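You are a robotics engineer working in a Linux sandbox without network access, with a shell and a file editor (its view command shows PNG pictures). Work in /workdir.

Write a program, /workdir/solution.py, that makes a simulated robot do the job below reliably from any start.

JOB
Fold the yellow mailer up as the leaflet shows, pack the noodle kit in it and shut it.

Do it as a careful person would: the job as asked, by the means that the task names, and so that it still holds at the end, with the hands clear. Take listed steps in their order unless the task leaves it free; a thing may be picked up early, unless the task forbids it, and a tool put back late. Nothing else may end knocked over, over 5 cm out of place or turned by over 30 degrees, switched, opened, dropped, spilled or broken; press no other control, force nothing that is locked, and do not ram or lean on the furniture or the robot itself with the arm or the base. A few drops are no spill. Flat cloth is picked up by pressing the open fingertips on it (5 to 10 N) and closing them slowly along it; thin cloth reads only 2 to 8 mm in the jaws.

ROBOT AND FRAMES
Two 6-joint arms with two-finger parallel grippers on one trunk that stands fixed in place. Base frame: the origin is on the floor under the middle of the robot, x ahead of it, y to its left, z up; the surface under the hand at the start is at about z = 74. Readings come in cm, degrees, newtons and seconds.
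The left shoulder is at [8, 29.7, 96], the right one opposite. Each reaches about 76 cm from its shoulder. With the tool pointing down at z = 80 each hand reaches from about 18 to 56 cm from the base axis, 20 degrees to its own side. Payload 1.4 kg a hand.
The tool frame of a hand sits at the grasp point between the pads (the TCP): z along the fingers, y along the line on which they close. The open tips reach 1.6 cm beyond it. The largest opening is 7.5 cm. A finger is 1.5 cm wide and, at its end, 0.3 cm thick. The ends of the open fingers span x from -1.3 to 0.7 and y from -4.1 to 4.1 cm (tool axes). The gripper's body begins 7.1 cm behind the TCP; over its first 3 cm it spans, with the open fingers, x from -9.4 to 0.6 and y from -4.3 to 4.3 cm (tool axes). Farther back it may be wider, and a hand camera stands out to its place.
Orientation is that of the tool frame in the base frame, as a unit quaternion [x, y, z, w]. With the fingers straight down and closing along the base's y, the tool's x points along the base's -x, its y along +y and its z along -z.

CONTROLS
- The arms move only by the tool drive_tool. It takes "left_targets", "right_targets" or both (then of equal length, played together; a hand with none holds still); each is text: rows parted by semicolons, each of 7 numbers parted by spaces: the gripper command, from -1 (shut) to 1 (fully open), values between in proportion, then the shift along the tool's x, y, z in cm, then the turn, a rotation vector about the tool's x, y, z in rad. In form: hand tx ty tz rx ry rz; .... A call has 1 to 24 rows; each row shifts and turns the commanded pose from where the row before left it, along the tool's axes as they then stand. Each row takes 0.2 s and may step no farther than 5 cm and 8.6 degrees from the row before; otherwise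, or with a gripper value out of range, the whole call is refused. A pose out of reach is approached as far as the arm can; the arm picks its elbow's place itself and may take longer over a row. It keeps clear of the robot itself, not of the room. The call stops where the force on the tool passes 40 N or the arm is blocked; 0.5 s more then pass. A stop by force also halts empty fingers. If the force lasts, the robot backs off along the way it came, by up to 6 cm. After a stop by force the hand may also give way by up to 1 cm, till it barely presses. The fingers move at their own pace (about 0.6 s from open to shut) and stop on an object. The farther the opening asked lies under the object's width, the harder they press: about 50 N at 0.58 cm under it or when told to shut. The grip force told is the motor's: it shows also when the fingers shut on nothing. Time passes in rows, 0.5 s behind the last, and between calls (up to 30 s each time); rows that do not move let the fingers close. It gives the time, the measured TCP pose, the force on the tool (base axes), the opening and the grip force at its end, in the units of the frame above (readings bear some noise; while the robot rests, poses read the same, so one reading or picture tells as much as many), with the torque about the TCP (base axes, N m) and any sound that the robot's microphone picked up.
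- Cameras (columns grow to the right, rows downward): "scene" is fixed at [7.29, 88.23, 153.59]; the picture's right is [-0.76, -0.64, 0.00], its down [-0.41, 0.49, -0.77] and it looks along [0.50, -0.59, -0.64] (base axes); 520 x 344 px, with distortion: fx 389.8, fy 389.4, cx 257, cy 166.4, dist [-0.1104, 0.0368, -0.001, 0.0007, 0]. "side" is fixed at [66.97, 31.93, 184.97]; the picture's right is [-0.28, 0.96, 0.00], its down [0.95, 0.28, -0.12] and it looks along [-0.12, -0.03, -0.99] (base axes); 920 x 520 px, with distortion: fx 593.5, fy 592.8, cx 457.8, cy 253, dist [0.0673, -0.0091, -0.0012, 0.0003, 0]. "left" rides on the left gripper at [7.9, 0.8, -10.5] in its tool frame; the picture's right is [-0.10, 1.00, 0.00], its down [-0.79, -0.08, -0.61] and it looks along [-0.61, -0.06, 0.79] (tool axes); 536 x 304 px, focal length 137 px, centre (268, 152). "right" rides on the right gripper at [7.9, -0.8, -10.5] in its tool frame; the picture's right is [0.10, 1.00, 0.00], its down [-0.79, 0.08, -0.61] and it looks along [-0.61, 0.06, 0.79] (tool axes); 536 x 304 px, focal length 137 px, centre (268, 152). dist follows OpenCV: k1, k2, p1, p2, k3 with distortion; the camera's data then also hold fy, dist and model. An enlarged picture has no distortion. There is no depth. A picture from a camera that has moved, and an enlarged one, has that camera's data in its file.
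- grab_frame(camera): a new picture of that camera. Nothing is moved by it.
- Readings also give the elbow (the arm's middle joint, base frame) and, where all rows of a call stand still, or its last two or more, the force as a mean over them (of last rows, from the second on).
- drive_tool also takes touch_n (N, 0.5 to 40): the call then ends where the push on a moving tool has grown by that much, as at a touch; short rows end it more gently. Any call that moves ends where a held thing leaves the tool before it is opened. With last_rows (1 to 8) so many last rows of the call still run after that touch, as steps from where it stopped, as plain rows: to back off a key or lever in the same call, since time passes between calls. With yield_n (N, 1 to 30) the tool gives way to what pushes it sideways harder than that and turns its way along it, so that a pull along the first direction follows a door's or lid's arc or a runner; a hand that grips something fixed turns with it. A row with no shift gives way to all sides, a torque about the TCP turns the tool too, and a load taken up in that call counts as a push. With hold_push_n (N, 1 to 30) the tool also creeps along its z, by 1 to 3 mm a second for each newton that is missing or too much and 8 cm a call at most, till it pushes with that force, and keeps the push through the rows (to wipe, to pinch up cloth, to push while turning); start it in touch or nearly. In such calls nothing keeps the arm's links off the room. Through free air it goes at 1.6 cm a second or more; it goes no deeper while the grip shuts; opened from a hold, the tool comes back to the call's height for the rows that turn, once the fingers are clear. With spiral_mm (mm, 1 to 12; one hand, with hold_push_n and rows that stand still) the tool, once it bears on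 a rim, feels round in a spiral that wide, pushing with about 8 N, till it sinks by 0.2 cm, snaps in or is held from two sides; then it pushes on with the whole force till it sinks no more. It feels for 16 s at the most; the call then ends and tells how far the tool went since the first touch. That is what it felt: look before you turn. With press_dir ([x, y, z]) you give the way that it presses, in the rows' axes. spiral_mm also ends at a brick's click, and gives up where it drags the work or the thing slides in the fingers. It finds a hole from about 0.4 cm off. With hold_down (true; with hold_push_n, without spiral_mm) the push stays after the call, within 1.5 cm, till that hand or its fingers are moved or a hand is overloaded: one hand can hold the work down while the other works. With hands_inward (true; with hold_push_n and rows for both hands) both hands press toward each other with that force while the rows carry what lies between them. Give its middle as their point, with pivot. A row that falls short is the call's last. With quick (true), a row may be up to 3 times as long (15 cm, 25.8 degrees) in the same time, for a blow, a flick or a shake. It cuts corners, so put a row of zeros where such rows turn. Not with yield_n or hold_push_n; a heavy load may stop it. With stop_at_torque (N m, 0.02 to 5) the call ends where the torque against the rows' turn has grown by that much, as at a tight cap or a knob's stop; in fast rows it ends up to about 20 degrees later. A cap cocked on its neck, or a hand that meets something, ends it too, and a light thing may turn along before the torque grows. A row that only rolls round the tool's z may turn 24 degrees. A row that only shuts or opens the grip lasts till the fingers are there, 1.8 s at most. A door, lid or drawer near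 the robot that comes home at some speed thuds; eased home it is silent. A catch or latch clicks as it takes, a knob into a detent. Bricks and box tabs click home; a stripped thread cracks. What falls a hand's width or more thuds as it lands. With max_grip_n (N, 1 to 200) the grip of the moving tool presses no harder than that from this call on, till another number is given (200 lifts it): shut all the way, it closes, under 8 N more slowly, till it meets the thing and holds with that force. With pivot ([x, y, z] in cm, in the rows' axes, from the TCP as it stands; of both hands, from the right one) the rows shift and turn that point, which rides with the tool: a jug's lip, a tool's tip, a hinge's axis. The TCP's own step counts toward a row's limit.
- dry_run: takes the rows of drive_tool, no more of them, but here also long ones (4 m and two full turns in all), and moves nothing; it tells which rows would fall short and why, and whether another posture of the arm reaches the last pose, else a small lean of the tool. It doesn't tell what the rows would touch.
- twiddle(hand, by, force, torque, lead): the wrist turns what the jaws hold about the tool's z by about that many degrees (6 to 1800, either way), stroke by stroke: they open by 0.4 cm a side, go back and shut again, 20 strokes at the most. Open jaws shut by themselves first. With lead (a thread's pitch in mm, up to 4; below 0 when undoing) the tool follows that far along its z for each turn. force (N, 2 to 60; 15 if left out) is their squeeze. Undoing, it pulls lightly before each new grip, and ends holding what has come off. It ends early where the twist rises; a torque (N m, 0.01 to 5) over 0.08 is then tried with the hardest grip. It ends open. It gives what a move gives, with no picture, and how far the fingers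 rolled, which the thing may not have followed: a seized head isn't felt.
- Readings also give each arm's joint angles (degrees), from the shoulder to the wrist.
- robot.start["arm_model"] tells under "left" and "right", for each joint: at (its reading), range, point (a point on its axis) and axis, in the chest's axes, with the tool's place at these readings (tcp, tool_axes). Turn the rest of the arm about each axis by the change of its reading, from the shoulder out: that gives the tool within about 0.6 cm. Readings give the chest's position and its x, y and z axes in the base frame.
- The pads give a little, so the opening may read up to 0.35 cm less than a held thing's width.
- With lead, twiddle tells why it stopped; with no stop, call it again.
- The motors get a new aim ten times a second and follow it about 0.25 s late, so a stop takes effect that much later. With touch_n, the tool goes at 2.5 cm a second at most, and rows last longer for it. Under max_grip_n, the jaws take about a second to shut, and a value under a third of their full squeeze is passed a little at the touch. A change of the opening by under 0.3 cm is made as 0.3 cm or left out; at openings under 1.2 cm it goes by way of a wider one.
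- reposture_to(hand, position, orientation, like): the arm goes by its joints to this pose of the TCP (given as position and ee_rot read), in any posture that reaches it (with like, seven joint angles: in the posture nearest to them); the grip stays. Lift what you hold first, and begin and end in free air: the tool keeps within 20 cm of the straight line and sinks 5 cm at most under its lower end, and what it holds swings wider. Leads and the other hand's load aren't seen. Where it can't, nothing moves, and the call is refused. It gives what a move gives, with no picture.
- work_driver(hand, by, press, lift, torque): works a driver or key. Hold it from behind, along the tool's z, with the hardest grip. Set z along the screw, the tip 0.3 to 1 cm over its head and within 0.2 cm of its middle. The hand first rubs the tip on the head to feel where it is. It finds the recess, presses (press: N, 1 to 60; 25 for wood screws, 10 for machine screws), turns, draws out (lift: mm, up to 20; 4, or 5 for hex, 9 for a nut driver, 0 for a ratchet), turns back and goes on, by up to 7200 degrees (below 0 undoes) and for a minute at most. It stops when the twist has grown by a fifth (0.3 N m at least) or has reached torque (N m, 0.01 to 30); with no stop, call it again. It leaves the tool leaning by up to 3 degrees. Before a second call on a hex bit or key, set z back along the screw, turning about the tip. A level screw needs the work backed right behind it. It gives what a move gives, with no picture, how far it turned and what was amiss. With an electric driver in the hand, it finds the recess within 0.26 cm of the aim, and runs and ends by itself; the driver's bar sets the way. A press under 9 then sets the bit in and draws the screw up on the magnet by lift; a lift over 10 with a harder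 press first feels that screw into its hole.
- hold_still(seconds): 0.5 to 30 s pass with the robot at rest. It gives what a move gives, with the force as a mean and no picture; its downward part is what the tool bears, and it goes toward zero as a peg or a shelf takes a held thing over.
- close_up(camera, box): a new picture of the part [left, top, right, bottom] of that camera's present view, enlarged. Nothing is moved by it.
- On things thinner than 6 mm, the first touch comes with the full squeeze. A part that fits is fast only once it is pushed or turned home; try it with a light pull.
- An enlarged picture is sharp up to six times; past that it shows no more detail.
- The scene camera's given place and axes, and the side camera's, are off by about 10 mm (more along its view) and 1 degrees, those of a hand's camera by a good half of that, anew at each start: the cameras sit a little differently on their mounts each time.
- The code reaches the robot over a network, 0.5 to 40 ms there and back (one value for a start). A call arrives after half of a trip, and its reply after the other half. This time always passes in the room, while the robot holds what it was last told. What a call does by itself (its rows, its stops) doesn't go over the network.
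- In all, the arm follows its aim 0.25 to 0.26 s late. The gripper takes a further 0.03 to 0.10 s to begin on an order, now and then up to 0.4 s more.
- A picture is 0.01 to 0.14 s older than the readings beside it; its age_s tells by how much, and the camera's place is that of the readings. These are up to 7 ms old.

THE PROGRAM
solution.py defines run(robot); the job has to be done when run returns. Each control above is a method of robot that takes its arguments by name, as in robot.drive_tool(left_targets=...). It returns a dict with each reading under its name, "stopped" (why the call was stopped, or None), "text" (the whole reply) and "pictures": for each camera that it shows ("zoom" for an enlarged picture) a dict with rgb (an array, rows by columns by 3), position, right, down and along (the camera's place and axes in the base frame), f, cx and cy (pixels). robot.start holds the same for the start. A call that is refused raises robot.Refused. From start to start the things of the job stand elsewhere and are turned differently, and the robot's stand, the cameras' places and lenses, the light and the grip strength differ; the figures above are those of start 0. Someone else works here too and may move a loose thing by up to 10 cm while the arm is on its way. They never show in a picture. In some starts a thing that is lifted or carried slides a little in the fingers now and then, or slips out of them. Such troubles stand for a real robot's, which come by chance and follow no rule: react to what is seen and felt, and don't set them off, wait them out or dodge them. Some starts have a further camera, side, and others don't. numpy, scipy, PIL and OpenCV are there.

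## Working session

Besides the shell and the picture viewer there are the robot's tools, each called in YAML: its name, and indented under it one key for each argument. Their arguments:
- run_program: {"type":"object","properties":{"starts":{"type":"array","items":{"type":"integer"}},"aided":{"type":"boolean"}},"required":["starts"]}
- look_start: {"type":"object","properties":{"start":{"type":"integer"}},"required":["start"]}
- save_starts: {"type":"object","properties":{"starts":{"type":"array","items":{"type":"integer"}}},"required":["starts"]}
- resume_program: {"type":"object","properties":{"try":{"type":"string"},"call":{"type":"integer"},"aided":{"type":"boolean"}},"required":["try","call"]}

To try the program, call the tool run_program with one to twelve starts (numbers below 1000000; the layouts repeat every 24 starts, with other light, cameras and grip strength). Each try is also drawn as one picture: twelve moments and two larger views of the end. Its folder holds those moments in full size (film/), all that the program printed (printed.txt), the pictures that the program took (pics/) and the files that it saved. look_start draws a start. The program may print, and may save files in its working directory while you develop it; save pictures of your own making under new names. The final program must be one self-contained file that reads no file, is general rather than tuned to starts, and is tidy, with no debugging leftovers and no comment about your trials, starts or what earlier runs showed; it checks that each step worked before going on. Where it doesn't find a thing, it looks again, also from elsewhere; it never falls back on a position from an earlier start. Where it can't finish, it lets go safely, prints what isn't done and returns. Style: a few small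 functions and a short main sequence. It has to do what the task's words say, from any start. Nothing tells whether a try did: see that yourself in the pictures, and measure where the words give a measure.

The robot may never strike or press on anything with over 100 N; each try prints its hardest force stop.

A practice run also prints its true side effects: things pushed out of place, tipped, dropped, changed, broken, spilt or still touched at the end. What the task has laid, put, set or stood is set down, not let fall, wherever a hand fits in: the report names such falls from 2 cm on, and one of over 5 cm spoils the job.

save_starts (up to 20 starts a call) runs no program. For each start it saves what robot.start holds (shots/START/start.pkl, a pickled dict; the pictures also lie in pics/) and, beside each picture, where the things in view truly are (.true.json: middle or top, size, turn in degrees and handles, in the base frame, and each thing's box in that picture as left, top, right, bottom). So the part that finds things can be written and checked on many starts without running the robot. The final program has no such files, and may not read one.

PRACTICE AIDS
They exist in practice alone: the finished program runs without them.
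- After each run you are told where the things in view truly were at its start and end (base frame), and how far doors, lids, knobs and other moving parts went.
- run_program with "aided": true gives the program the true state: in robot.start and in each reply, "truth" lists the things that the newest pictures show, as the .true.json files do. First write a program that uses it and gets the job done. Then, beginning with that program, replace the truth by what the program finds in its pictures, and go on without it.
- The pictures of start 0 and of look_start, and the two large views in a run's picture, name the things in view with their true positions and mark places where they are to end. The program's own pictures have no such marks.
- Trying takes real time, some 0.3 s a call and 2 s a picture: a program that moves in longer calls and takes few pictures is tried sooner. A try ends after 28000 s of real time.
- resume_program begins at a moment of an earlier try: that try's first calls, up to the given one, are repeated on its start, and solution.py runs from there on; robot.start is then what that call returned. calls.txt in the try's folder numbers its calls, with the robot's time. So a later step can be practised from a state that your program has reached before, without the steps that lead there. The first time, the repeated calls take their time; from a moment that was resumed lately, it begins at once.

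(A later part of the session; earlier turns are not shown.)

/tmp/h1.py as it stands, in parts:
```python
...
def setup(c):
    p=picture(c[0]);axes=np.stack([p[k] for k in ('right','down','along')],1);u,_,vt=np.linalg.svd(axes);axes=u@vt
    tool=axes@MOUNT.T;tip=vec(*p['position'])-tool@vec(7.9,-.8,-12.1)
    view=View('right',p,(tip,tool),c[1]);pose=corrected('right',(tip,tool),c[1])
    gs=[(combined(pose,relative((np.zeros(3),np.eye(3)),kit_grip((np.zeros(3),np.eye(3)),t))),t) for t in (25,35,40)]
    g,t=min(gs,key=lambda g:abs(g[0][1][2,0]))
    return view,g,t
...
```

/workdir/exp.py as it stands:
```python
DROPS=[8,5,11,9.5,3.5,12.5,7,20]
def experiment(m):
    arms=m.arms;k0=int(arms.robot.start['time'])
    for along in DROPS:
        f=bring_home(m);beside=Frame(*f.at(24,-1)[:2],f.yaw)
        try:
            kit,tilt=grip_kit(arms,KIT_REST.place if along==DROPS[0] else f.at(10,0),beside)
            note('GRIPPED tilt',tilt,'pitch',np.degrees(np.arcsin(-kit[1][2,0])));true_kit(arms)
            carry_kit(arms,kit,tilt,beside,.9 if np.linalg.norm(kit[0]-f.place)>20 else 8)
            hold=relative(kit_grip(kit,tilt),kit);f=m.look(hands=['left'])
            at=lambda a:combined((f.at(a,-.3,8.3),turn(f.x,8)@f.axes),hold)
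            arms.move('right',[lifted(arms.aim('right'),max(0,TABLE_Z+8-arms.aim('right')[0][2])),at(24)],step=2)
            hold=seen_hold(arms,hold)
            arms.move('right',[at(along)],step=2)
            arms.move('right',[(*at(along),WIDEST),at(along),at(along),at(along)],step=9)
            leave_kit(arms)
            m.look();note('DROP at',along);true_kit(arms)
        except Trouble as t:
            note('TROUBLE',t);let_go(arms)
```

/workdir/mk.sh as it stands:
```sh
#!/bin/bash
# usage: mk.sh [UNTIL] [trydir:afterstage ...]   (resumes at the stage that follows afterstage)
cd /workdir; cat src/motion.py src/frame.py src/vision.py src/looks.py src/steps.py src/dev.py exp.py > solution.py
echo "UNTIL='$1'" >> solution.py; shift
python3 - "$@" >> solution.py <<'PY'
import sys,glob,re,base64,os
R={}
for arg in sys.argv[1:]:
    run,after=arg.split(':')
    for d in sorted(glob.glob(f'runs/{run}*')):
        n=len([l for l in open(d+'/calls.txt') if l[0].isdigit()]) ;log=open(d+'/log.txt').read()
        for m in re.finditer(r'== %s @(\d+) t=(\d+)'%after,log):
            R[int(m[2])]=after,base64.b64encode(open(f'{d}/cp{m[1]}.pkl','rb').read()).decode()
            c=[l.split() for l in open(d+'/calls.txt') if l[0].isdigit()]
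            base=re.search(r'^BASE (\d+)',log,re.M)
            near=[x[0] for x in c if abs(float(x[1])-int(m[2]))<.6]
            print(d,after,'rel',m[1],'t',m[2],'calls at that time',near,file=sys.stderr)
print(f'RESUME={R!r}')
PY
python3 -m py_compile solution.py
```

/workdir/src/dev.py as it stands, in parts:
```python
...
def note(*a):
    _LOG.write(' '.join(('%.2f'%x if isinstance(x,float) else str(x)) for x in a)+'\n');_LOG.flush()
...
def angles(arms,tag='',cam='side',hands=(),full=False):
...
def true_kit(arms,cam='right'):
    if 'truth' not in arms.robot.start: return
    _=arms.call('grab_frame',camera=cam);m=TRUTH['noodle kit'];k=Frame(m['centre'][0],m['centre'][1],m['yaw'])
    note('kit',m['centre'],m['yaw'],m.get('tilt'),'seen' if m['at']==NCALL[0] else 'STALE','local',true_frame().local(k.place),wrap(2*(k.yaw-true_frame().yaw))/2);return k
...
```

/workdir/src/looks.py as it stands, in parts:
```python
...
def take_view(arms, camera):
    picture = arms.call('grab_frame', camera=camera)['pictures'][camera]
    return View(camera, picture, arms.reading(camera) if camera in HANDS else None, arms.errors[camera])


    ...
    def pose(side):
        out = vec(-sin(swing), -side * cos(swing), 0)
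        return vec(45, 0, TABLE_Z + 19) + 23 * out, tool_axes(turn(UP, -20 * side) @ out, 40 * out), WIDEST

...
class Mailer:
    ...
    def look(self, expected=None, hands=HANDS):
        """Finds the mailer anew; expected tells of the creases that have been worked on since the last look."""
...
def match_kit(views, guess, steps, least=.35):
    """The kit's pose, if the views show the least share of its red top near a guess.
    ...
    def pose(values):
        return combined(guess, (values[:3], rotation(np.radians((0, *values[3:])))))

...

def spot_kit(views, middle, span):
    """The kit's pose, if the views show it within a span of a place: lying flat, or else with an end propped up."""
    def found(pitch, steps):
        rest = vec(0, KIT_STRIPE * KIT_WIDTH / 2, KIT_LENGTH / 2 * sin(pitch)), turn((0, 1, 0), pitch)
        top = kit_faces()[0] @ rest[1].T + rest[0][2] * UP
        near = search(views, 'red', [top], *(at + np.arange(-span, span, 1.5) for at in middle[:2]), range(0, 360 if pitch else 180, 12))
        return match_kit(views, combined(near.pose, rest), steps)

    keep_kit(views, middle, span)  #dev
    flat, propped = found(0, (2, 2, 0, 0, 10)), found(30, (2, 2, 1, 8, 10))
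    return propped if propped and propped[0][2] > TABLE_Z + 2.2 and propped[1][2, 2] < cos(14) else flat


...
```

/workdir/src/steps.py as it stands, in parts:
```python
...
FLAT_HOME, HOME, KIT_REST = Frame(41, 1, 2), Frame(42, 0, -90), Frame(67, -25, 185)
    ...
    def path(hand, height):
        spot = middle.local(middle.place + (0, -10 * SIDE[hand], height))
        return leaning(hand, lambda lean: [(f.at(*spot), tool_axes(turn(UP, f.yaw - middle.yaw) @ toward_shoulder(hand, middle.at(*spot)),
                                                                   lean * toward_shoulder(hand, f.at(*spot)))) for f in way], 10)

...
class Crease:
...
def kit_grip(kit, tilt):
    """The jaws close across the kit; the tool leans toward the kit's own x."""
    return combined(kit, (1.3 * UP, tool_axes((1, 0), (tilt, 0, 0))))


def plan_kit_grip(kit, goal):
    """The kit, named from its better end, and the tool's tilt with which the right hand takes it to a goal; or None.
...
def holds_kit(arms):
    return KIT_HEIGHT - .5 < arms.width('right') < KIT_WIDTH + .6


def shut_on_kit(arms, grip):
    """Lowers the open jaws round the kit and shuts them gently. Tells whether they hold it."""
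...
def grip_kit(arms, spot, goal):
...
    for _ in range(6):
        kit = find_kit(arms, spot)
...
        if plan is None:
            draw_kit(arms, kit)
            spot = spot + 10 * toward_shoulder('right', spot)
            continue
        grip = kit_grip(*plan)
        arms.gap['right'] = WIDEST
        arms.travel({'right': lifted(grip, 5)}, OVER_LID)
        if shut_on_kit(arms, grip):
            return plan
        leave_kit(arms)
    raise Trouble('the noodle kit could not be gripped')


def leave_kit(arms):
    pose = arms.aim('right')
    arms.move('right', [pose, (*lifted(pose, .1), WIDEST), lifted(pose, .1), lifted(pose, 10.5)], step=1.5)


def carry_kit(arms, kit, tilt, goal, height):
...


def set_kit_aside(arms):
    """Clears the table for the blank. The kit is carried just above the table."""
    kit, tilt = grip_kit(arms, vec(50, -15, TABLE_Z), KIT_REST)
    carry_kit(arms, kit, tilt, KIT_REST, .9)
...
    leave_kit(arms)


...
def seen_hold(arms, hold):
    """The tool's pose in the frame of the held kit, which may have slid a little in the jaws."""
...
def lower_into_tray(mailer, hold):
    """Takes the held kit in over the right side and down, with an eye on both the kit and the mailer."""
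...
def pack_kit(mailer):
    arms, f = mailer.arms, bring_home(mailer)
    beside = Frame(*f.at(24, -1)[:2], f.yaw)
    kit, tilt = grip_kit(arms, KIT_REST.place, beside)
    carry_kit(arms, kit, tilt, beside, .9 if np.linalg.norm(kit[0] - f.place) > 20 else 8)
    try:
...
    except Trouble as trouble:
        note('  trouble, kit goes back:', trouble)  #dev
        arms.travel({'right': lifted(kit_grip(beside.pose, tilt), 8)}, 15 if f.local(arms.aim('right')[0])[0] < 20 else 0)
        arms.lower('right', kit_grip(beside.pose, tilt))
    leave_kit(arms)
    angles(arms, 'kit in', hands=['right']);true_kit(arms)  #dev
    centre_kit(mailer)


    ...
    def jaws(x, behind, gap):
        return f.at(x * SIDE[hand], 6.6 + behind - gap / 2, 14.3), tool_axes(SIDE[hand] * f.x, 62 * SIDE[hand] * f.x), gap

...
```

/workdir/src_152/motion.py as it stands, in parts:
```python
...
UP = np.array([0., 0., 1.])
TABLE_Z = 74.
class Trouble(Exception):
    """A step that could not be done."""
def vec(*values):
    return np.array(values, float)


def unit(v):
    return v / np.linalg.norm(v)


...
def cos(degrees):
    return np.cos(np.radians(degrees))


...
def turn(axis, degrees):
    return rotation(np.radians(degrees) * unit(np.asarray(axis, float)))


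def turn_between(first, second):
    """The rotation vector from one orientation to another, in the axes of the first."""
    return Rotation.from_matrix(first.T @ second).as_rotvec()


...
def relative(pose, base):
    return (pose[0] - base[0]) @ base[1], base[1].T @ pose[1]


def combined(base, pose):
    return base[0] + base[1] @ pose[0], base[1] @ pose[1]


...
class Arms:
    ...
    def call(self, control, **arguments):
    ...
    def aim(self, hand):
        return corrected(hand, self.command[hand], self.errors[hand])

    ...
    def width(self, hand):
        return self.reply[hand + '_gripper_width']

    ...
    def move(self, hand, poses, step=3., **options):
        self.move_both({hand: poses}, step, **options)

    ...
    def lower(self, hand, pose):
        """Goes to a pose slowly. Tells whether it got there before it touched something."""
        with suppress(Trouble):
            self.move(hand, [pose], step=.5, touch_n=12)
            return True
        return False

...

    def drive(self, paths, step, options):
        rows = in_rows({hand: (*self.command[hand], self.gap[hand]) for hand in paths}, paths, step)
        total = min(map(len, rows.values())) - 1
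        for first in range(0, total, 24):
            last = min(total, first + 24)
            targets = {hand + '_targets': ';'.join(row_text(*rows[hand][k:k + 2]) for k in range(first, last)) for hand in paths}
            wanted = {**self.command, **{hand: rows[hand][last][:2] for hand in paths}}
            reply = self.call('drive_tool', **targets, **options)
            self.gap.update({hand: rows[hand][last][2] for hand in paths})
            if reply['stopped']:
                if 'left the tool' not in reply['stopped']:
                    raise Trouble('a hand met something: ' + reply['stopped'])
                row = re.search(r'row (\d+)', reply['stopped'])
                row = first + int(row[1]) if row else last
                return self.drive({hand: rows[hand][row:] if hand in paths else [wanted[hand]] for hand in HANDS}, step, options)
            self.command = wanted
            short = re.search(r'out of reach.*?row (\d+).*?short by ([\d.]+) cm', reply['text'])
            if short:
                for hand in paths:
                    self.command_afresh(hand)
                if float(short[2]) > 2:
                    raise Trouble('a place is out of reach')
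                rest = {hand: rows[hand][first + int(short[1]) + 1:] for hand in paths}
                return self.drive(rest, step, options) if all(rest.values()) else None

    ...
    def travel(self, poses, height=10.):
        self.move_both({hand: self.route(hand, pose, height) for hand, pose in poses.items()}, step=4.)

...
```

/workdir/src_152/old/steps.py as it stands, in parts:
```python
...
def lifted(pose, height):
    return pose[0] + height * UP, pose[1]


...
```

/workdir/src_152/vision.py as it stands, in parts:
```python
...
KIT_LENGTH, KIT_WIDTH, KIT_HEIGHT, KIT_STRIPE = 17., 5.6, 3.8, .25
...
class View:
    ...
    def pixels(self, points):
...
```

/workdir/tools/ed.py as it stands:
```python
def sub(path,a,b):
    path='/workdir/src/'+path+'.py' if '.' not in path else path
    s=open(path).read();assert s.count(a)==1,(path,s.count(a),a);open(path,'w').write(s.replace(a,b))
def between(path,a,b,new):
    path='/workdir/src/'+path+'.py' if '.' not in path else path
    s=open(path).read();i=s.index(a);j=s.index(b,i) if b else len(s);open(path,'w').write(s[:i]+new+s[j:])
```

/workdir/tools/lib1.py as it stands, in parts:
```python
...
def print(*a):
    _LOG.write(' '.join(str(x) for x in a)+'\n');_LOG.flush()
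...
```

```bash
cd /workdir && cat > /tmp/h4.py <<'E'
import sys;sys.path.insert(0,'/tmp')
from h1 import *
np.set_printoptions(precision=1,suppress=True,linewidth=200)
for i,c in enumerate(C):
    if c[2][2]<.6 and i not in (159,121): continue
    view,g,t=setup(c);o=[]
    for steps in (1,0,1,8,0),(1,0,1,0,0):
        k=match_kit([view],g,steps,.2);o.append(None if k is None else vec(*relative(k,g)[0][[0,2]],np.degrees(turn_between(g[1],k[1]))[1]))
    print(i,c[0][14:],t,*o,'| log',c[2][[0,2,3]],'err',c[3])
E
python3 /tmp/h4.py
```

```text
0 145_start13/pics/518_right.png 35 [1.9 2.7 6.5] [2.7 2.  0. ] | log [0.6 2.5 9.5] err  0.1 -1.4  1.9
13 145_start31/pics/579_right.png 35 None None | log [  0.6   0.6 -16. ] err  0.  -4.1  2.4
14 145_start31/pics/581_right.png 35 None None | log [  0.6   0.6 -16. ] err -1.9 -3.5  2.9
20 146_start14/pics/605_right.png 35 [-0.5  1.8 11.4] [0.1 0.1 0. ] | log [-0.9  1.4 10.2] err -0.1  0.5  1.4
28 146_start18/pics/571_right.png 35 [-1.1  2.8 19.7] [0.7 0.4 0. ] | log [-0.9  2.7 19. ] err -0.3  0.3  2.8
54 146_start32/pics/811_right.png 35 [-1.1  3.  19.9] [0.3 0.2 0. ] | log [-1.   2.6 17.6] err -0.4  0.2  2.6
63 147_start16/pics/552_right.png 35 [-0.3  0.7  0.9] [-0.2  0.6  0. ] | log [-0.2  0.7  0.7] err  0.1 -0.5 -0.1
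64 147_start16/pics/556_right.png 35 [-0.3  0.7  0.7] [-0.2  0.5  0. ] | log [-0.2  0.6  0.6] err  0.2 -0.3  0.2
65 147_start16/pics/560_right.png 35 [-0.3  0.8  1.9] [-0.1  0.6  0. ] | log [-0.2  0.8  1.7] err  0.1 -0.3  0.3
66 147_start16/pics/564_right.png 35 [-2.4  0.6  0.2] [-2.6  0.5  0. ] | log [-2.   0.6  0.1] err -0.   1.7  0.2
83 147_start32/pics/566_right.png 35 [-3.9  2.1 27.2] [-2.7 -1.9  0. ] | log [-3.7  2.1 27.2] err -0.4  3.   1.8
88 147_start33/pics/551_right.png 35 [0.7 0.6 1. ] [0.9 0.5 0. ] | log [0.8 0.6 1. ] err  0.1 -0.8  0.4
121 149_start23/pics/646_right.png 35 [-0.   0.1  1.1] [ 0.2 -0.   0. ] | log [-0.   0.2  2.4] err 0.1 0.1 0.4
130 149_start31/pics/565_right.png 35 [ 0.1  2.9 15.7] [1.  0.5 0. ] | log [ 0.2  2.8 15.7] err -0.3 -0.6  2.8
159 149_start49/pics/511_right.png 35 [-1.2  2.6 19.5] [ 0.1 -0.1  0. ] | log [-0.8  1.5 12. ] err -0.  -0.1  1.7
161 149_start49/pics/519_right.png 35 [-1.2  3.  22. ] [0.3 0.  0. ] | log [-1.3  3.  21.9] err -0.2  0.4  3.3
```

```bash
cd /workdir && grep -h 'kit gripped' runs/150*/log.txt | grep -o 'w[0-9.]*$' | sort | uniq -c | tr '\n' ' '; python3 - <<'E'
import sys;sys.path.insert(0,'tools')
from ed import *
between('steps','def plan_kit_grip','        way = [kit_grip(blend','''def plan_kit_grip(kit, goal):
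    """The kit, named from its better end, and the tool's tilt with which the right hand takes it to a goal; or None.
    At a propped kit the tool neither stands upright nor lies low, and in the tray it leans away from the lid."""
    ends = sorted((kit[1][:, 0], -kit[1][:, 0]), key=lambda x: -x @ goal.x)
    for x, tilt in product(ends, (25, 35, 40)):
        y, rise = unit(np.cross(UP, x)), np.degrees(np.arcsin(x[2]))
        end = kit[0], turn(x, 5 * (rise > 10)) @ np.stack([x, y, np.cross(x, y)], 1)
        tilt = np.clip(tilt, min(40, rise + 5), rise + 55)
''')
between('steps','def seen_hold',"    if not kit or np.linalg.norm(kit[0] - guess[0])",'''def seen_hold(arms, hold):
    """The tool's pose in the frame of the held kit, which may have slid a little in the jaws.
    It can't slide upward: where it seems to, something red lies beyond its far end, and its pitch is left as it was."""
    guess, views = combined(arms.pose('right'), relative((np.zeros(3), np.eye(3)), hold)), [take_view(arms, 'right')]
    kit = holds_kit(arms) and match_kit(views, guess, (1, 0, 1, 8, 0), .2)
    if kit and relative(kit, guess)[0][2] > .8:
        kit = match_kit(views, guess, (1, 0, 1, 0, 0), .2)
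''')
E
sed -i 's/^DROPS=.*/DROPS=[8,5,11,9.5,3.5,12.5,7,20]/' exp.py
./mk.sh none "149_start49:right side"
```

```text
      1 w5.58      11 w5.59       5 w5.60       5 w5.61       2 w5.62       1 w5.66       1 w5.88       1 w5.89       1 w5.90       1 w5.91       2 w5.92       1 w5.96       1 w5.97 runs/149_start49 right side rel 459 t 829 calls at that time ['456', '457', '458', '459']
```

resume_program:
  try: "149_start49"
  call: 459
  aided: true

```text
start 49: the program ran to its end; ended at 1210 s after 216 calls; force stops 0; side effects: kit noodles was dropped, not set down; noodle kit was let fall 7 cm into its place; picture: runs/155_start49/film.png
truly, at the start (base frame, cm): yellow mailer middle [51.2, 14.7, 74.1], turned 30.0 degrees; noodle kit middle [54.0, -11.8, 75.9], turned -44.0 degrees; yellow mailer inside top [51.0, 15.1, 74.2], turned 30.0 degrees; yellow mailer left lid wing middle [31.0, 25.6, 74.1], turned to 0.0 degrees (shut 90.0, open 0.0); yellow mailer left back ear middle [35.0, 16.4, 74.1], turned to 0.0 degrees (shut 90.0, open 0.0); yellow mailer lid middle [41.6, 31.4, 74.1], turned to 0.0 degrees (shut 90.0, open 0.0); yellow mailer back wall middle [46.4, 23.1, 74.1], turned to -0.0 degrees (shut 90.0, open 0.0); yellow mailer left outer wall middle [39.4, 7.9, 74.1], turned to -0.0 degrees (shut 90.0, open 0.0); yellow mailer left wall top middle [36.5, 6.2, 74.1], turned to 0.0 degrees (shut 90.0, open 0.0); yellow mailer tuck flap middle [37.0, 39.5, 74.1], turned to 0.0 degrees (shut 90.0, open 0.0); yellow mailer left inner wall middle [33.7, 4.6, 74.1], turned to -0.0 degrees (shut 90.0, open 0.0); yellow mailer right lid wing middle [52.0, 37.7, 74.1], turned to 0.0 degrees (shut 90.0, open 0.0);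 yellow mailer left front ear middle [44.5, -0.2, 74.1], turned to -0.0 degrees (shut 90.0, open 0.0); yellow mailer right back ear middle [58.0, 29.7, 74.1], turned to 0.0 degrees (shut 90.0, open 0.0); yellow mailer front wall middle [56.1, 6.4, 74.1], turned to 0.0 degrees (shut 90.0, open 0.0); yellow mailer right outer wall middle [63.1, 21.6, 74.1], turned to 0.0 degrees (shut 90.0, open 0.0)
truly, at the end (base frame, cm): yellow mailer middle [41.8, 0.1, 74.1], turned -91.0 degrees; noodle kit middle [40.7, -19.4, 75.9], turned 90.0 degrees; yellow mailer inside top [42.2, 0.1, 74.2], turned -91.0 degrees; yellow mailer left lid wing middle [49.2, 12.1, 87.0], turned to -3.6 degrees (shut 90.0, open 0.0); yellow mailer right lid wing middle [48.6, -12.1, 87.0], turned to -4.1 degrees (shut 90.0, open 0.0); yellow mailer left wall top middle [42.1, 10.5, 80.3], turned to 86.9 degrees (shut 90.0, open 0.0); yellow mailer right wall top middle [41.6, -10.2, 80.3], turned to 94.7 degrees (shut 90.0, open 0.0); yellow mailer left outer wall middle [42.1, 10.7, 77.2], turned to 89.6 degrees (shut 90.0, open 0.0); yellow mailer left inner wall middle [42.1, 10.2, 77.3], turned to 92.4 degrees (shut 90.0, open 0.0); yellow mailer right outer wall middle [41.6, -10.5, 77.2], turned to 89.6 degrees (shut 90.0, open 0.0); yellow mailer right inner wall middle [41.6, -9.9, 77.2], turned to 84.6 degrees (shut 90.0, open 0.0); yellow mailer tuck flap middle [48.3, 0.0, 96.0], turned to 17.0 degrees (shut 90.0, open 0.0); yellow mailer lid middle [48.8, 0.0, 86.8], turned to -1.5 degrees (shut 90.0, open 0.0); yellow mailer back wall middle [48.5, 0.0, 77.2], turned to 89.2 degrees (shut 90.0, open 0.0); yellow mailer front wall middle [35.2, 0.3, 77.2], turned to 89.6 degrees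 (shut 90.0, open 0.0)
truly, parts that move: yellow mailer left lid wing turns from 90 (shut) to 0 (open) degrees: 0 at the start, -17.1 to 0.1 on the way, -3.6 at the end; yellow mailer left back ear turns from 90 (shut) to 0 (open) degrees: 0 at the start, -23.5 to 151.5 on the way, 89.6 at the end; yellow mailer lid turns from 90 (shut) to 0 (open) degrees: 0 at the start, -8.4 to 8.6 on the way, -1.5 at the end; yellow mailer back wall turns from 90 (shut) to 0 (open) degrees: -0 at the start, -0 to 147.6 on the way, 89.2 at the end; yellow mailer left outer wall turns from 90 (shut) to 0 (open) degrees: -0 at the start, -0.3 to 90.4 on the way, 89.6 at the end; yellow mailer left wall top turns from 90 (shut) to 0 (open) degrees: 0 at the start, -1 to 103.6 on the way, 86.9 at the end; yellow mailer tuck flap turns from 90 (shut) to 0 (open) degrees: 0 at the start, 0 to 31.1 on the way, 17 at the end; yellow mailer left inner wall turns from 90 (shut) to 0 (open) degrees: -0 at the start, -1 to 106.3 on the way, 92.4 at the end
```

```bash
cd /workdir && cut -c1-150 runs/155_start49/log.txt | grep -v 'pitch 0 fit.*tilt [1-9][0-9]' | grep -v LOOK | head -120
```

```text
#4 KIT [ 66.8 -25.   75.9] 5 pitch 0 fit [-0.2 -0.7  0.   0.   4.6] score 3160/3893 err [ 0.2 -0.2  0. ] 1 tilt 0
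#4 KIT [ 67.1 -25.1  75.4] 4 pitch 0 fit [  5.8   0.6  -2.1 -29.1 -20.6] score 3474/3762 err [ 0.5 -0.3 -0.5] 0 tilt 0
#8 kit gripped: M(42.2 0.2 -90 0) LBea=90 LFea=90 Lli=93 Lri=87 Lsi=90 Lwi=-4 RBea=90 Rli=92 Rri=88 Rsi=90 Rwi=-4  | r(25.2 24.5 1.3) lag(0.0 0.1 -0.0
GRIPPED tilt 35.00 pitch -0.00
kit [66.6, -24.9, 75.9] 4.00 0 seen local [25.1 24.4  0. ] -86.00
#14 KIT [ 41.2 -24.3  84.1] -89 pitch 4 fit [-0.1  0.   0.1  4.6  0. ] score 4374/5936 err [ 0.1 -0.4  0.6] 1 tilt 8
DROP at 8
kit [41.5, -6.9, 80.5] 90.00 34 seen local [ 7.  -0.8  0. ] 0.00
#26 KIT [41.8 -7.2 80.3] 89 pitch 35 fit [-0.  -0.2  0.6  5.4 -5.6] score 2725/2926 err [ 0.3 -0.3 -0.2] -1 tilt 34
#31 kit gripped: ba=91 fr=90  | r(7.7 -0.8 6.1) lag(-0.1 0.1 -0.2) F(-1 -0 0) w5.74
GRIPPED tilt 40.00 pitch -35.24
kit [41.5, -6.9, 80.5] 91.00 34 seen local [ 6.9 -0.9  0. ] 1.00
#37 KIT [ 41.6 -26.9  85.3] -89 pitch 3 fit [2.2 0.  1.2 3.8 0. ] score 4121/5264 err [ 0.1 -3.   1. ] -1 tilt 4
#37 KIT [ 41.7 -27.2  84.8] -89 pitch -1 fit [2.6 0.  0.7 0.  0. ] score 3679/4773 err [ 0.2 -3.3  0.5] -1 tilt 4
DROP at 5
kit [41.2, -1.9, 79.2] 93.00 22 seen local [ 1.9 -1.2  0. ] 3.00
#49 KIT [41.5 -1.9 78.6] 93 pitch 22 fit [ 3.4 -0.8  0.4 -8.2  8.3] score 2692/2923 err [ 0.3  0.  -0.6] 0 tilt 22
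#53 KIT [41.4 -1.8 78.8] 93 pitch 22 fit [ 3.3 -0.2  0.5 -8.   8.3] score 2943/3097 err [ 0.2  0.1 -0.4] 0 tilt 22
#58 kit gripped: M(41.8 0.0 -89 0)  | r(2.0 -1.1 4.4) lag(-0.0 0.4 -0.1) F(0 1 -0) w5.74
GRIPPED tilt 26.68 pitch -21.68
kit [40.7, -1.9, 79.1] 94.00 22 seen local [ 1.88 -1.13  0.  ] 3.00
#64 KIT [ 40.9 -25.3  86.8] -87 pitch 14 fit [ 0.3  0.   3.  13.6  0. ] score 11308/12923 err [-0.2 -0.7  2.6] 1 tilt 3
#64 KIT [ 41.1 -25.8  85.3] -89 pitch 0 fit [1.3 0.  1.4 0.  0. ] score 9900/11228 err [ 0.  -1.2  1.1] -1 tilt 3
DROP at 11
kit [41.1, -10.3, 82.3] 93.00 2 seen local [10.29 -0.88  0.  ] 2.00
#76 KIT [43.4 -9.4 75.9] 90 pitch 0 fit [-0.6 -0.5  0.   0.  -5.7] score 3958/4128 err [ 2.3  0.9 -6.4] -3 tilt 2
#76 KIT [ 41.4 -10.4  81.9] 94 pitch -3 fit [  1.5   0.3   2.9 -32.9  10. ] score 5897/6125 err [ 0.3 -0.1 -0.4] 1 tilt 2
  !#78  the right forearm leant on something, up to 8 N
  !#79 stopped in row 7 (right hand): the force on the tool changed by as much as was asked; the commanded pose now lies on the row's line, as far alo
  !#80  the right forearm leant on something, up to 4 N
#84 KIT [ 42.9 -11.4  79.9] 89 pitch 33 fit [ 1.2 -0.5  0.7  3.5 -6.2] score 3990/4108 err [ 0.4 -0.1 -0.5] 0 tilt 33
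#89 kit gripped: M(43.7 -4.7 -91 0) Rli=85 Rri=94 ba=89 li=-2 tu=11  | r(7.8 -1.2 5.2) lag(-0.7 0.5 0.2) F(1 0 0) w5.70
GRIPPED tilt 38.31 pitch -33.31
kit [42.2, -10.5, 80.1] 90.00 30 seen local [ 5.83 -1.4   0.  ] 1.00
#96 KIT [ 41.7 -30.2  87.2] -89 pitch 13 fit [ 0.   0.   3.  15.6  0. ] score 3689/5295 err [-0.1 -1.6  1.8] 0 tilt 5
#96 KIT [ 41.9 -32.1  85.5] -90 pitch -2 fit [2.4 0.  1.1 0.  0. ] score 2770/3945 err [ 0.1 -3.5  0.1] -1 tilt 5
  afresh right [ 0.49  0.35 -0.16]
DROP at 9.50
kit [42.4, -9.8, 79.8] 90.00 28 seen local [ 4.92 -1.31  0.  ] 1.00
#120 KIT [42.7 -3.2 78.8] 90 pitch 23 fit [ 2.2 -1.  -0.1 -7.3  5.2] score 2532/2714 err [ 0.4 -0.  -0.5] 0 tilt 23
#124 KIT [42.7 -3.2 78.8] 89 pitch 23 fit [ 3.2 -0.4  0.5 -6.8  4.6] score 2741/2936 err [ 0.4  0.  -0.5] -1 tilt 23
  !#127  the right forearm leant on something, up to 5 N
#129 kit gripped: M(42.2 -0.2 -91 0) li=-5 tu=17  | r(3.3 0.2 4.3) lag(-0.1 0.2 -0.0) F(1 -1 -0) w5.74
GRIPPED tilt 28.13 pitch -23.13
kit [42.3, -3.0, 79.3] 90.00 23 seen local [2.8  0.15 0.  ] 1.00
#135 KIT [ 40.7 -24.8  86.9] -88 pitch 15 fit [-0.3  0.   2.9 15.7  0. ] score 9468/10859 err [-0.1 -0.3  2.3] 1 tilt 4
#135 KIT [ 40.9 -25.5  85.2] -90 pitch 0 fit [0.9 0.  1.1 0.  0. ] score 8003/9181 err [ 0.1 -1.   0.6] -1 tilt 4
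DROP at 3.50
kit [41.4, -2.9, 79.3] 91.00 23 seen local [ 2.71 -0.75  0.  ] 2.00
#147 KIT [41.7 -3.1 78.9] 90 pitch 23 fit [ 1.1 -1.6 -0.6 -6.8  5.3] score 2653/2870 err [ 0.3 -0.2 -0.4] -1 tilt 23
#151 KIT [41.7 -3.  78.9] 90 pitch 24 fit [ 3.2 -0.4  0.6 -5.8  5.4] score 2764/2895 err [ 0.3 -0.1 -0.4] -1 tilt 23
#156 kit gripped: M(41.9 -0.2 -91 0) li=-2  | r(3.2 -0.6 4.4) lag(-0.2 0.3 -0.1) F(-1 1 2) w5.76
GRIPPED tilt 29.12 pitch -24.12
kit [41.0, -2.9, 79.3] 91.00 23 seen local [ 2.72 -0.85  0.  ] 2.00
#162 KIT [ 40.3 -24.6  86.1] -89 pitch 12 fit [-0.2  0.   2.1 13.   0. ] score 7835/9994 err [-0.  -0.2  1.7] 1 tilt 4
#162 KIT [ 40.5 -25.1  84.4] -91 pitch -1 fit [0.6 0.  0.3 0.  0. ] score 7039/8297 err [ 0.2 -0.7  0. ] -1 tilt 4
DROP at 12.50
kit [41.1, -15.4, 79.8] 89.00 30 seen local [15.31 -0.53  0.  ] 0.00
#174 KIT [ 41.4 -15.4  79.6] -92 pitch 28 fit [ 2.5  0.8  1.  -2.2  3.7] score 5840/6192 err [ 0.3 -0.  -0.2] -1 tilt 30
#179 kit gripped: M(42.1 0.3 -91 0)  | r(15.7 -0.5 5.0) lag(-0.3 0.1 0.1) F(-1 -1 0) w5.60
GRIPPED tilt 25.00 pitch 27.75
kit [41.3, -15.4, 79.7] 88.00 29 seen local [15.71 -0.53  0.  ] -1.00
#185 KIT [ 40.5 -23.9  87.1] -88 pitch 22 fit [-0.8  0.   3.1 22.1  0. ] score 10737/11598 err [-0.2 -0.1  2.8] 3 tilt 7
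#185 KIT [ 40.8 -24.5  84.6] -91 pitch 0 fit [0.5 0.  0.4 0.  0. ] score 8927/9598 err [ 0.1 -0.7  0.3] 0 tilt 7
DROP at 7
kit [40.7, -4.5, 79.7] 89.00 27 seen local [ 4.72 -1.32  0.  ] 0.00
#197 KIT [40.9 -4.7 79.5] 88 pitch 27 fit [ 1.4 -1.   0.3 -3.1  3.8] score 2688/2960 err [ 0.2 -0.2 -0.2] -1 tilt 27
#202 kit gripped: M(41.8 0.2 -92 0)  | r(5.3 -1.1 5.0) lag(-0.1 0.2 -0.1) F(-0 1 2) w5.79
GRIPPED tilt 31.86 pitch -26.86
kit [40.4, -4.5, 79.7] 89.00 27 seen local [ 4.75 -1.24  0.  ] 1.00
#208 KIT [ 40.2 -23.8  86.5] -89 pitch 17 fit [-1.   0.   2.6 18.3  0. ] score 6535/8003 err [-0.1  0.   2.2] 1 tilt 5
#208 KIT [ 40.4 -24.7  84.3] -91 pitch -1 fit [0.5 0.  0.3 0.  0. ] score 5450/6628 err [ 0.1 -0.9  0. ] -1 tilt 5
DROP at 20
kit [40.7, -19.4, 75.9] 90.00 0 seen local [19.52 -0.76  0.  ] 1.00
```

```bash
cd /workdir && cat > /tmp/h5.py <<'E'
import sys;sys.path.insert(0,'/tmp')
from h1 import *
np.set_printoptions(precision=1,suppress=True,linewidth=200)
out=[]
for i,c in enumerate(C):
    if c[3] is None or i in (0,1,13,14,15,16,21,98,124,138,139,160): continue
    hard=i in (20,28,54,83,130,159,161,121,48,66,74,97,137,185)
    if not hard and i%3: continue
    view,g,t=setup(c);true=c[4]-np.array(c[3].split(),float)
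    def err(k):
        if k is None: return vec(9,9,99)
        e=(k[0]+1.9*k[1][:,2]-true)@g[1];return vec(e[0],e[2],np.degrees(turn_between(g[1],k[1]))[1])
    o=[err(g),err(match_kit([view],g,(1,0,1,8,0),.2))]
    row=int(view.pixels(g[0]+g[1]@vec(-KIT_LENGTH/2,0,KIT_HEIGHT))[1])
    view.proof['red'][row:]=np.minimum(view.proof['red'][row:],0)
    o.append(err(match_kit([view],g,(1,0,1,8,0),.2)))
    view.proof['red'][row+2:]=-.3
    o.append(err(match_kit([view],g,(1,0,1,8,0),.2)))
    out.append(o)
    if hard or np.abs(np.array(o)[1:,:2]).max()>.9: print(i,t,*o)
O=np.abs(np.array(out));print(len(O))
for j,n in enumerate(('nominal','free','masked','penalised')): print(n,np.percentile(O[:,j],[50,90,97],axis=0).ravel())
E
python3 /tmp/h5.py
```

```text
20 35 [-0. -0.  0.] [-0.2  1.7 11.4] [0.2 0.2 0.6] [0.1 0.2 0.6]
28 35 [0.1 0.2 0. ] [-0.3  2.9 19.7] [0.5 0.9 3.6] [0.3 0.4 1.3]
48 35 [-0.1 -0.2  0. ] [-1.9 -0.1  0.2] [-1.8  0.   0.4] [-1.5 -0.1 -0.6]
54 35 [ 0.2 -0.   0. ] [-0.3  2.9 19.9] [0.4 0.2 0.1] [ 0.4  0.2 -0. ]
66 35 [ 0.3 -0.5  0. ] [-2.2  0.1  0.2] [-2.1  0.  -0.1] [-1.9  0.  -0.6]
74 35 [ 0.2 -0.2  0. ] [-0.9 -0.3  1.1] [-0.9 -0.4  0.5] [-0.9 -0.3  1. ]
83 35 [-0.1 -0.   0. ] [-3.1  1.9 27.2] [ 0.1 -0.1  1.1] [ 0.1 -0.1  0.9]
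97 35 [-0.2  0.2  0. ] [-0.8  0.1  4.7] [-0.9  0.1  5.2] [-0.9  0.1  5.1]
121 35 [-0.1  0.2  0. ] [-0.1  0.2  1.1] [-0.1  0.2  0.8] [-0.1  0.2  1. ]
130 35 [-0.2 -0.   0. ] [ 0.5  2.8 15.7] [0.5 0.6 1.8] [0.5 0.5 1.2]
135 35 [-0.2 -0.   0. ] [-0.8 -0.5  2.7] [-0.8 -0.5  2.7] [-1.  -0.5  3.6]
137 35 [-0.2  0.2  0. ] [-1.  -0.3  3.4] [-1.  -0.3  3.4] [-1.1 -0.   6. ]
159 35 [0.5 0.2 0. ] [-0.1  2.7 19.5] [0.4 0.2 0.9] [0.4 0.2 0.9]
161 35 [0.4 0.5 0. ] [-0.2  3.3 22. ] [-0.2  2.1 13.6] [0.1 1.2 5.9]
185 35 [0.  0.1 0. ] [-1.2  0.5  0.4] [-1.2  0.5  0.4] [-1.2  0.4  0.2]
213 35 [-0.8 -0.3  0. ] [-1.3  0.1  2.1] [-1.6 -0.   2.4] [-1.3 -0.1  1. ]
78
nominal [0.2 0.2 0.  0.5 0.4 0.  0.8 0.6 0. ]
free [ 0.3  0.1  1.3  0.8  0.5  4.3  1.7  2.9 19.8]
masked [0.3 0.1 1.1 0.8 0.4 2.9 1.5 0.6 3.9]
penalised [0.2 0.1 0.9 0.8 0.4 2.8 1.3 0.5 4.8]
```

```bash
cd /workdir && grep -h -A1 'left the tool' runs/1[34]*/log.txt runs/150*/log.txt | grep -v '^--' | cut -c1-110 | sed 's/#[0-9]*//; s/row [0-9]*//' | cut -c1-60 | sort | uniq -c | sort -rn | head -12; python3 - <<'E'
import sys;sys.path.insert(0,'tools')
from ed import *
between('steps','def seen_hold',"    if not kit or np.linalg.norm(kit[0] - guess[0])",'''def seen_hold(arms, hold):
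    """The tool's pose in the frame of the held kit, which may have slid a little in the jaws.
    What is red beyond its far end belongs to the room."""
    guess, view = combined(arms.pose('right'), relative((np.zeros(3), np.eye(3)), hold)), take_view(arms, 'right')
    far_end = view.pixels(guess[0] + guess[1] @ (-KIT_LENGTH / 2, 0, KIT_HEIGHT))
    view.proof['red'][int(far_end[1]) + 1:] = -.3
    kit = holds_kit(arms) and match_kit([view], guess, (1, 0, 1, 8, 0), .2)
''')
sub('looks','def spot_kit(','''def is_propped(kit):
    """Whether an end of the kit lies as high as on a wall of the tray."""
    return kit[0][2] + KIT_LENGTH / 2 * abs(kit[1][2, 0]) > TABLE_Z + 5.2


def spot_kit(''')
sub('looks','''    flat, propped = found(0, (2, 2, 0, 0, 10)), found(30, (2, 2, 1, 8, 10))
    return propped if propped and propped[0][2] > TABLE_Z + 2.2 and propped[1][2, 2] < cos(14) else flat
''','''    kit = found(30, (2, 2, 1, 8, 10))
    return kit if kit and is_propped(kit) else found(0, (2, 2, 0, 0, 10))
''')
sub('looks',"within a span of a place: lying flat, or else with an end propped up.","within a span of a place, propped up or lying flat.")
sub('steps','''    """Finds the kit and takes it in the right hand. Gives its pose and the tool's tilt."""''','''    """Finds the kit and takes it in the right hand. Gives its pose and the tool's tilt.
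    A kit that is propped up is first laid flat at the goal."""''')
sub('steps','''        if shut_on_kit(arms, grip):
            return plan
        leave_kit(arms)
''','''        if shut_on_kit(arms, grip):
            if not is_propped(kit):
                return plan
            with suppress(Trouble):
                carry_kit(arms, *plan, goal, 8)
            put_kit(arms, goal, plan[1])
            spot = goal.place
        leave_kit(arms)
''')
sub('steps','def set_kit_aside(','''def put_kit(arms, goal, tilt):
    """Sets the kit down at a goal, if the hand still has it."""
    grip = kit_grip(goal.pose, tilt)
    if holds_kit(arms):
        if np.linalg.norm((arms.aim('right')[0] - grip[0])[:2]) > 4:
            arms.travel({'right': lifted(grip, 8)}, 15)
        arms.lower('right', grip)


def set_kit_aside(''')
sub('steps',"    arms.lower('right', kit_grip(KIT_REST.pose, tilt))\n","    put_kit(arms, KIT_REST, tilt)\n")
between('steps',"    carry_kit(arms, kit, tilt, beside, .9 if","    leave_kit(arms)\n    angles(arms, 'kit in'","""    try:
        carry_kit(arms, kit, tilt, beside, .9 if np.linalg.norm(kit[0] - f.place) > 18 else 8)
        lower_into_tray(mailer, relative(kit_grip(kit, tilt), kit))
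    except Trouble as trouble:
        note('  trouble, kit goes back:', trouble)  #dev
        put_kit(arms, beside, tilt)
""")
sub('motion',"""            reply = self.call('drive_tool', **targets, **options)
""","""            laden = any(rows[hand][first][2] == 0 and 3 < self.width(hand) < 6.5 for hand in paths)
            reply = self.call('drive_tool', **targets, **options)
""")
sub('motion',"""                if 'left the tool' not in reply['stopped']:
                    raise Trouble('a hand met something: ' + reply['stopped'])
""","""                if laden or 'left the tool' not in reply['stopped']:
                    raise Trouble('a move was cut short: ' + reply['stopped'])
""")
sub('motion',"    def drive(self, paths, step, options):\n","""    def drive(self, paths, step, options):
        \"\"\"Plays the rows. They go on where card slides out of the jaws, but not where a load does.\"\"\"
""")
E
grep -n "met something" src/*.py; grep -n "as trouble" src/*.py; sed -n '/^def grip_kit/,/^def kit_is_aside/p' src/steps.py
```

```text
      5   ! stopped in  (right hand): the held thing left the tool; 
      4   ! stopped in  (left hand): the held thing left the tool; t
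      1  pressed: M(42.5 0.5 -88 0) Lwi=56 Rwi=152 ba=91 tu=-4  | r(
      1  pressed: M(42.4 0.6 -86 0) Lwi=56 Rwi=151 li=3 tu=-2  | r(7
      1  pressed: M(42.4 -0.3 -92 0) Lwi=150 Rwi=90  | l(-7.3 5.6 13
      1  pressed: M(42.2 -0.1 -91 0) Lwi=150 Rwi=90 tu=-2  | l(-7.3 
      1  pressed: M(42.1 -0.4 -93 0) Lwi=150 Rwi=90 tu=-4  | l(-7.3 
      1  down 1.3: M(42.0 0.5 -90 0) Rli=100 Rri=80 li=-1  | r(10.4 
      1  down 1.1: M(42.0 0.5 -90 1)  | r(10.4 -2.2 1.1) lag(0.1 0.0
      1  (158, 4.2, -9): Lli=115 Lri=44 ba=82  | l(-9.9 -2.2 2.8) la
      1   ! stopped (left hand): the held thing left the tool; the c
      1   !  left hand out of reach, approached as far as the arm ca
src/steps.py:528:    except Trouble as trouble:
src/steps.py:643:        except Trouble as trouble:
src/steps.py:699:    except Trouble as trouble:
def grip_kit(arms, spot, goal):
    """Finds the kit and takes it in the right hand. Gives its pose and the tool's tilt.
    A kit that is propped up is first laid flat at the goal."""
    for _ in range(6):
        kit = find_kit(arms, spot)
        spot, plan = kit[0], plan_kit_grip(kit, goal)
        if plan is None:
            draw_kit(arms, kit)
            spot = spot + 10 * toward_shoulder('right', spot)
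            continue
        grip = kit_grip(*plan)
        arms.gap['right'] = WIDEST
        arms.travel({'right': lifted(grip, 5)}, OVER_LID)
        if shut_on_kit(arms, grip):
            if not is_propped(kit):
                return plan
            with suppress(Trouble):
                carry_kit(arms, *plan, goal, 8)
            put_kit(arms, goal, plan[1])
            spot = goal.place
        leave_kit(arms)
    raise Trouble('the noodle kit could not be gripped')


def leave_kit(arms):
    pose = arms.aim('right')
    arms.move('right', [pose, (*lifted(pose, .1), WIDEST), lifted(pose, .1), lifted(pose, 10.5)], step=1.5)


def carry_kit(arms, kit, tilt, goal, height):
    arms.move('right', [lifted(kit_grip(blend(kit, goal.pose, share), tilt), height) for share in np.linspace(0, 1, 5)], step=2)


def put_kit(arms, goal, tilt):
    """Sets the kit down at a goal, if the hand still has it."""
    grip = kit_grip(goal.pose, tilt)
    if holds_kit(arms):
        if np.linalg.norm((arms.aim('right')[0] - grip[0])[:2]) > 4:
            arms.travel({'right': lifted(grip, 8)}, 15)
        arms.lower('right', grip)


def set_kit_aside(arms):
    """Clears the table for the blank. The kit is carried just above the table."""
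    kit, tilt = grip_kit(arms, vec(50, -15, TABLE_Z), KIT_REST)
    carry_kit(arms, kit, tilt, KIT_REST, .9)
    put_kit(arms, KIT_REST, tilt)
    leave_kit(arms)


def kit_is_aside(arms):
```

```bash
cd /workdir && python3 - <<'E'
import sys;sys.path.insert(0,'tools')
from ed import *
sub('steps',"    return KIT_HEIGHT - .5 < arms.width('right') < KIT_WIDTH + .6\n","    return KIT_HEIGHT - .5 < arms.width('right') < KIT_WIDTH + .6 and 'left the tool' not in str(arms.reply['stopped'])\n")
E
cat > exp.py <<'E'
DROPS=[15,11.5,8,18]
_lower_into_tray=lower_into_tray
def lower_into_tray(m,hold):
    if not DROPS: return _lower_into_tray(m,hold)
    arms=m.arms;along=DROPS.pop(0);f=m.look(hands=['left'])
    at=lambda a:combined((f.at(a,-.3,8.3),turn(f.x,8)@f.axes),hold)
    arms.move('right',[lifted(arms.aim('right'),max(0,TABLE_Z+8-arms.aim('right')[0][2])),at(24)],step=2)
    hold=seen_hold(arms,hold)
    arms.move('right',[at(along+1)],step=2)
    note('SLIP at',along)
    try:
        arms.move('right',[at(along),at(along-1)],step=.25,max_grip_n=1)
        note('no slip by weak grip',arms.width('right'))
        arms.move('right',[(*at(along-1),6.6),at(along-1.5),(*at(along-3),0)],step=9)
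        arms.reply['stopped']='left the tool'
    finally: true_kit(arms,'left');arms.reply['stopped']='left the tool'
    raise Trouble('injected slip')
def experiment(m):
    _attempt(m.arms,'pack',partial(pack_kit,m),partial(kit_is_packed,m),6);true_kit(m.arms,'left')
E
./mk.sh none "149_start49:right side"
```

```text
runs/149_start49 right side rel 459 t 829 calls at that time ['456', '457', '458', '459']
```

resume_program:
  try: "149_start49"
  call: 459
  aided: true

```text
start 49: the program ran to its end; ended at 1338 s after 257 calls; force stops 0; side effects: none; picture: runs/156_start49/film.png
truly, at the start (base frame, cm): yellow mailer middle [51.2, 14.7, 74.1], turned 30.0 degrees; noodle kit middle [54.0, -11.8, 75.9], turned -44.0 degrees; yellow mailer inside top [51.0, 15.1, 74.2], turned 30.0 degrees; yellow mailer left lid wing middle [31.0, 25.6, 74.1], turned to 0.0 degrees (shut 90.0, open 0.0); yellow mailer left back ear middle [35.0, 16.4, 74.1], turned to 0.0 degrees (shut 90.0, open 0.0); yellow mailer lid middle [41.6, 31.4, 74.1], turned to 0.0 degrees (shut 90.0, open 0.0); yellow mailer back wall middle [46.4, 23.1, 74.1], turned to -0.0 degrees (shut 90.0, open 0.0); yellow mailer left outer wall middle [39.4, 7.9, 74.1], turned to -0.0 degrees (shut 90.0, open 0.0); yellow mailer left wall top middle [36.5, 6.2, 74.1], turned to 0.0 degrees (shut 90.0, open 0.0); yellow mailer tuck flap middle [37.0, 39.5, 74.1], turned to 0.0 degrees (shut 90.0, open 0.0); yellow mailer left inner wall middle [33.7, 4.6, 74.1], turned to -0.0 degrees (shut 90.0, open 0.0); yellow mailer right lid wing middle [52.0, 37.7, 74.1], turned to 0.0 degrees (shut 90.0, open 0.0); yellow mailer left front ear middle [44.5, -0.2, 74.1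], turned to -0.0 degrees (shut 90.0, open 0.0); yellow mailer right back ear middle [58.0, 29.7, 74.1], turned to 0.0 degrees (shut 90.0, open 0.0); yellow mailer front wall middle [56.1, 6.4, 74.1], turned to 0.0 degrees (shut 90.0, open 0.0); yellow mailer right outer wall middle [63.1, 21.6, 74.1], turned to 0.0 degrees (shut 90.0, open 0.0)
truly, at the end (base frame, cm): yellow mailer middle [41.9, 3.2, 74.1], turned -96.0 degrees; noodle kit middle [41.3, 3.3, 76.1], turned 86.0 degrees; yellow mailer left lid wing middle [49.7, 14.6, 87.0], turned to -3.7 degrees (shut 90.0, open 0.0); yellow mailer right lid wing middle [47.4, -9.5, 87.0], turned to -4.2 degrees (shut 90.0, open 0.0); yellow mailer left wall top middle [42.9, 13.5, 80.3], turned to 87.0 degrees (shut 90.0, open 0.0); yellow mailer left outer wall middle [42.9, 13.8, 77.2], turned to 89.6 degrees (shut 90.0, open 0.0); yellow mailer left inner wall middle [42.9, 13.3, 77.3], turned to 92.5 degrees (shut 90.0, open 0.0); yellow mailer tuck flap middle [48.4, 2.6, 96.1], turned to 0.5 degrees (shut 90.0, open 0.0); yellow mailer right wall top middle [40.9, -7.1, 80.3], turned to 88.4 degrees (shut 90.0, open 0.0); yellow mailer lid middle [48.4, 2.6, 86.8], turned to -0.6 degrees (shut 90.0, open 0.0); yellow mailer right outer wall middle [40.9, -7.3, 77.2], turned to 89.6 degrees (shut 90.0, open 0.0); yellow mailer right inner wall middle [40.9, -6.9, 77.3], turned to 91.7 degrees (shut 90.0, open 0.0); yellow mailer back wall middle [48.5, 2.6, 77.2], turned to 90.6 degrees (shut 90.0, open 0.0); yellow mailer front wall middle [35.3, 3.9, 77.2], turned to 89.1 degrees (shut 90.0, open 0.0)
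truly, parts that move: yellow mailer left lid wing turns from 90 (shut) to 0 (open) degrees: 0 at the start, -3.7 to 0 on the way, -3.7 at the end; yellow mailer left back ear turns from 90 (shut) to 0 (open) degrees: 0 at the start, 0 to 0 on the way, 0 at the end; yellow mailer lid turns from 90 (shut) to 0 (open) degrees: 0 at the start, -1 to 0 on the way, -0.6 at the end; yellow mailer back wall turns from 90 (shut) to 0 (open) degrees: -0 at the start, -0 to 91 on the way, 90.6 at the end; yellow mailer left outer wall turns from 90 (shut) to 0 (open) degrees: -0 at the start, -0 to 89.6 on the way, 89.6 at the end; yellow mailer left wall top turns from 90 (shut) to 0 (open) degrees: 0 at the start, 0 to 87.1 on the way, 87 at the end; yellow mailer tuck flap turns from 90 (shut) to 0 (open) degrees: 0 at the start, 0 to 0.5 on the way, 0.5 at the end; yellow mailer left inner wall turns from 90 (shut) to 0 (open) degrees: -0 at the start, -0 to 92.6 on the way, 92.5 at the end
```

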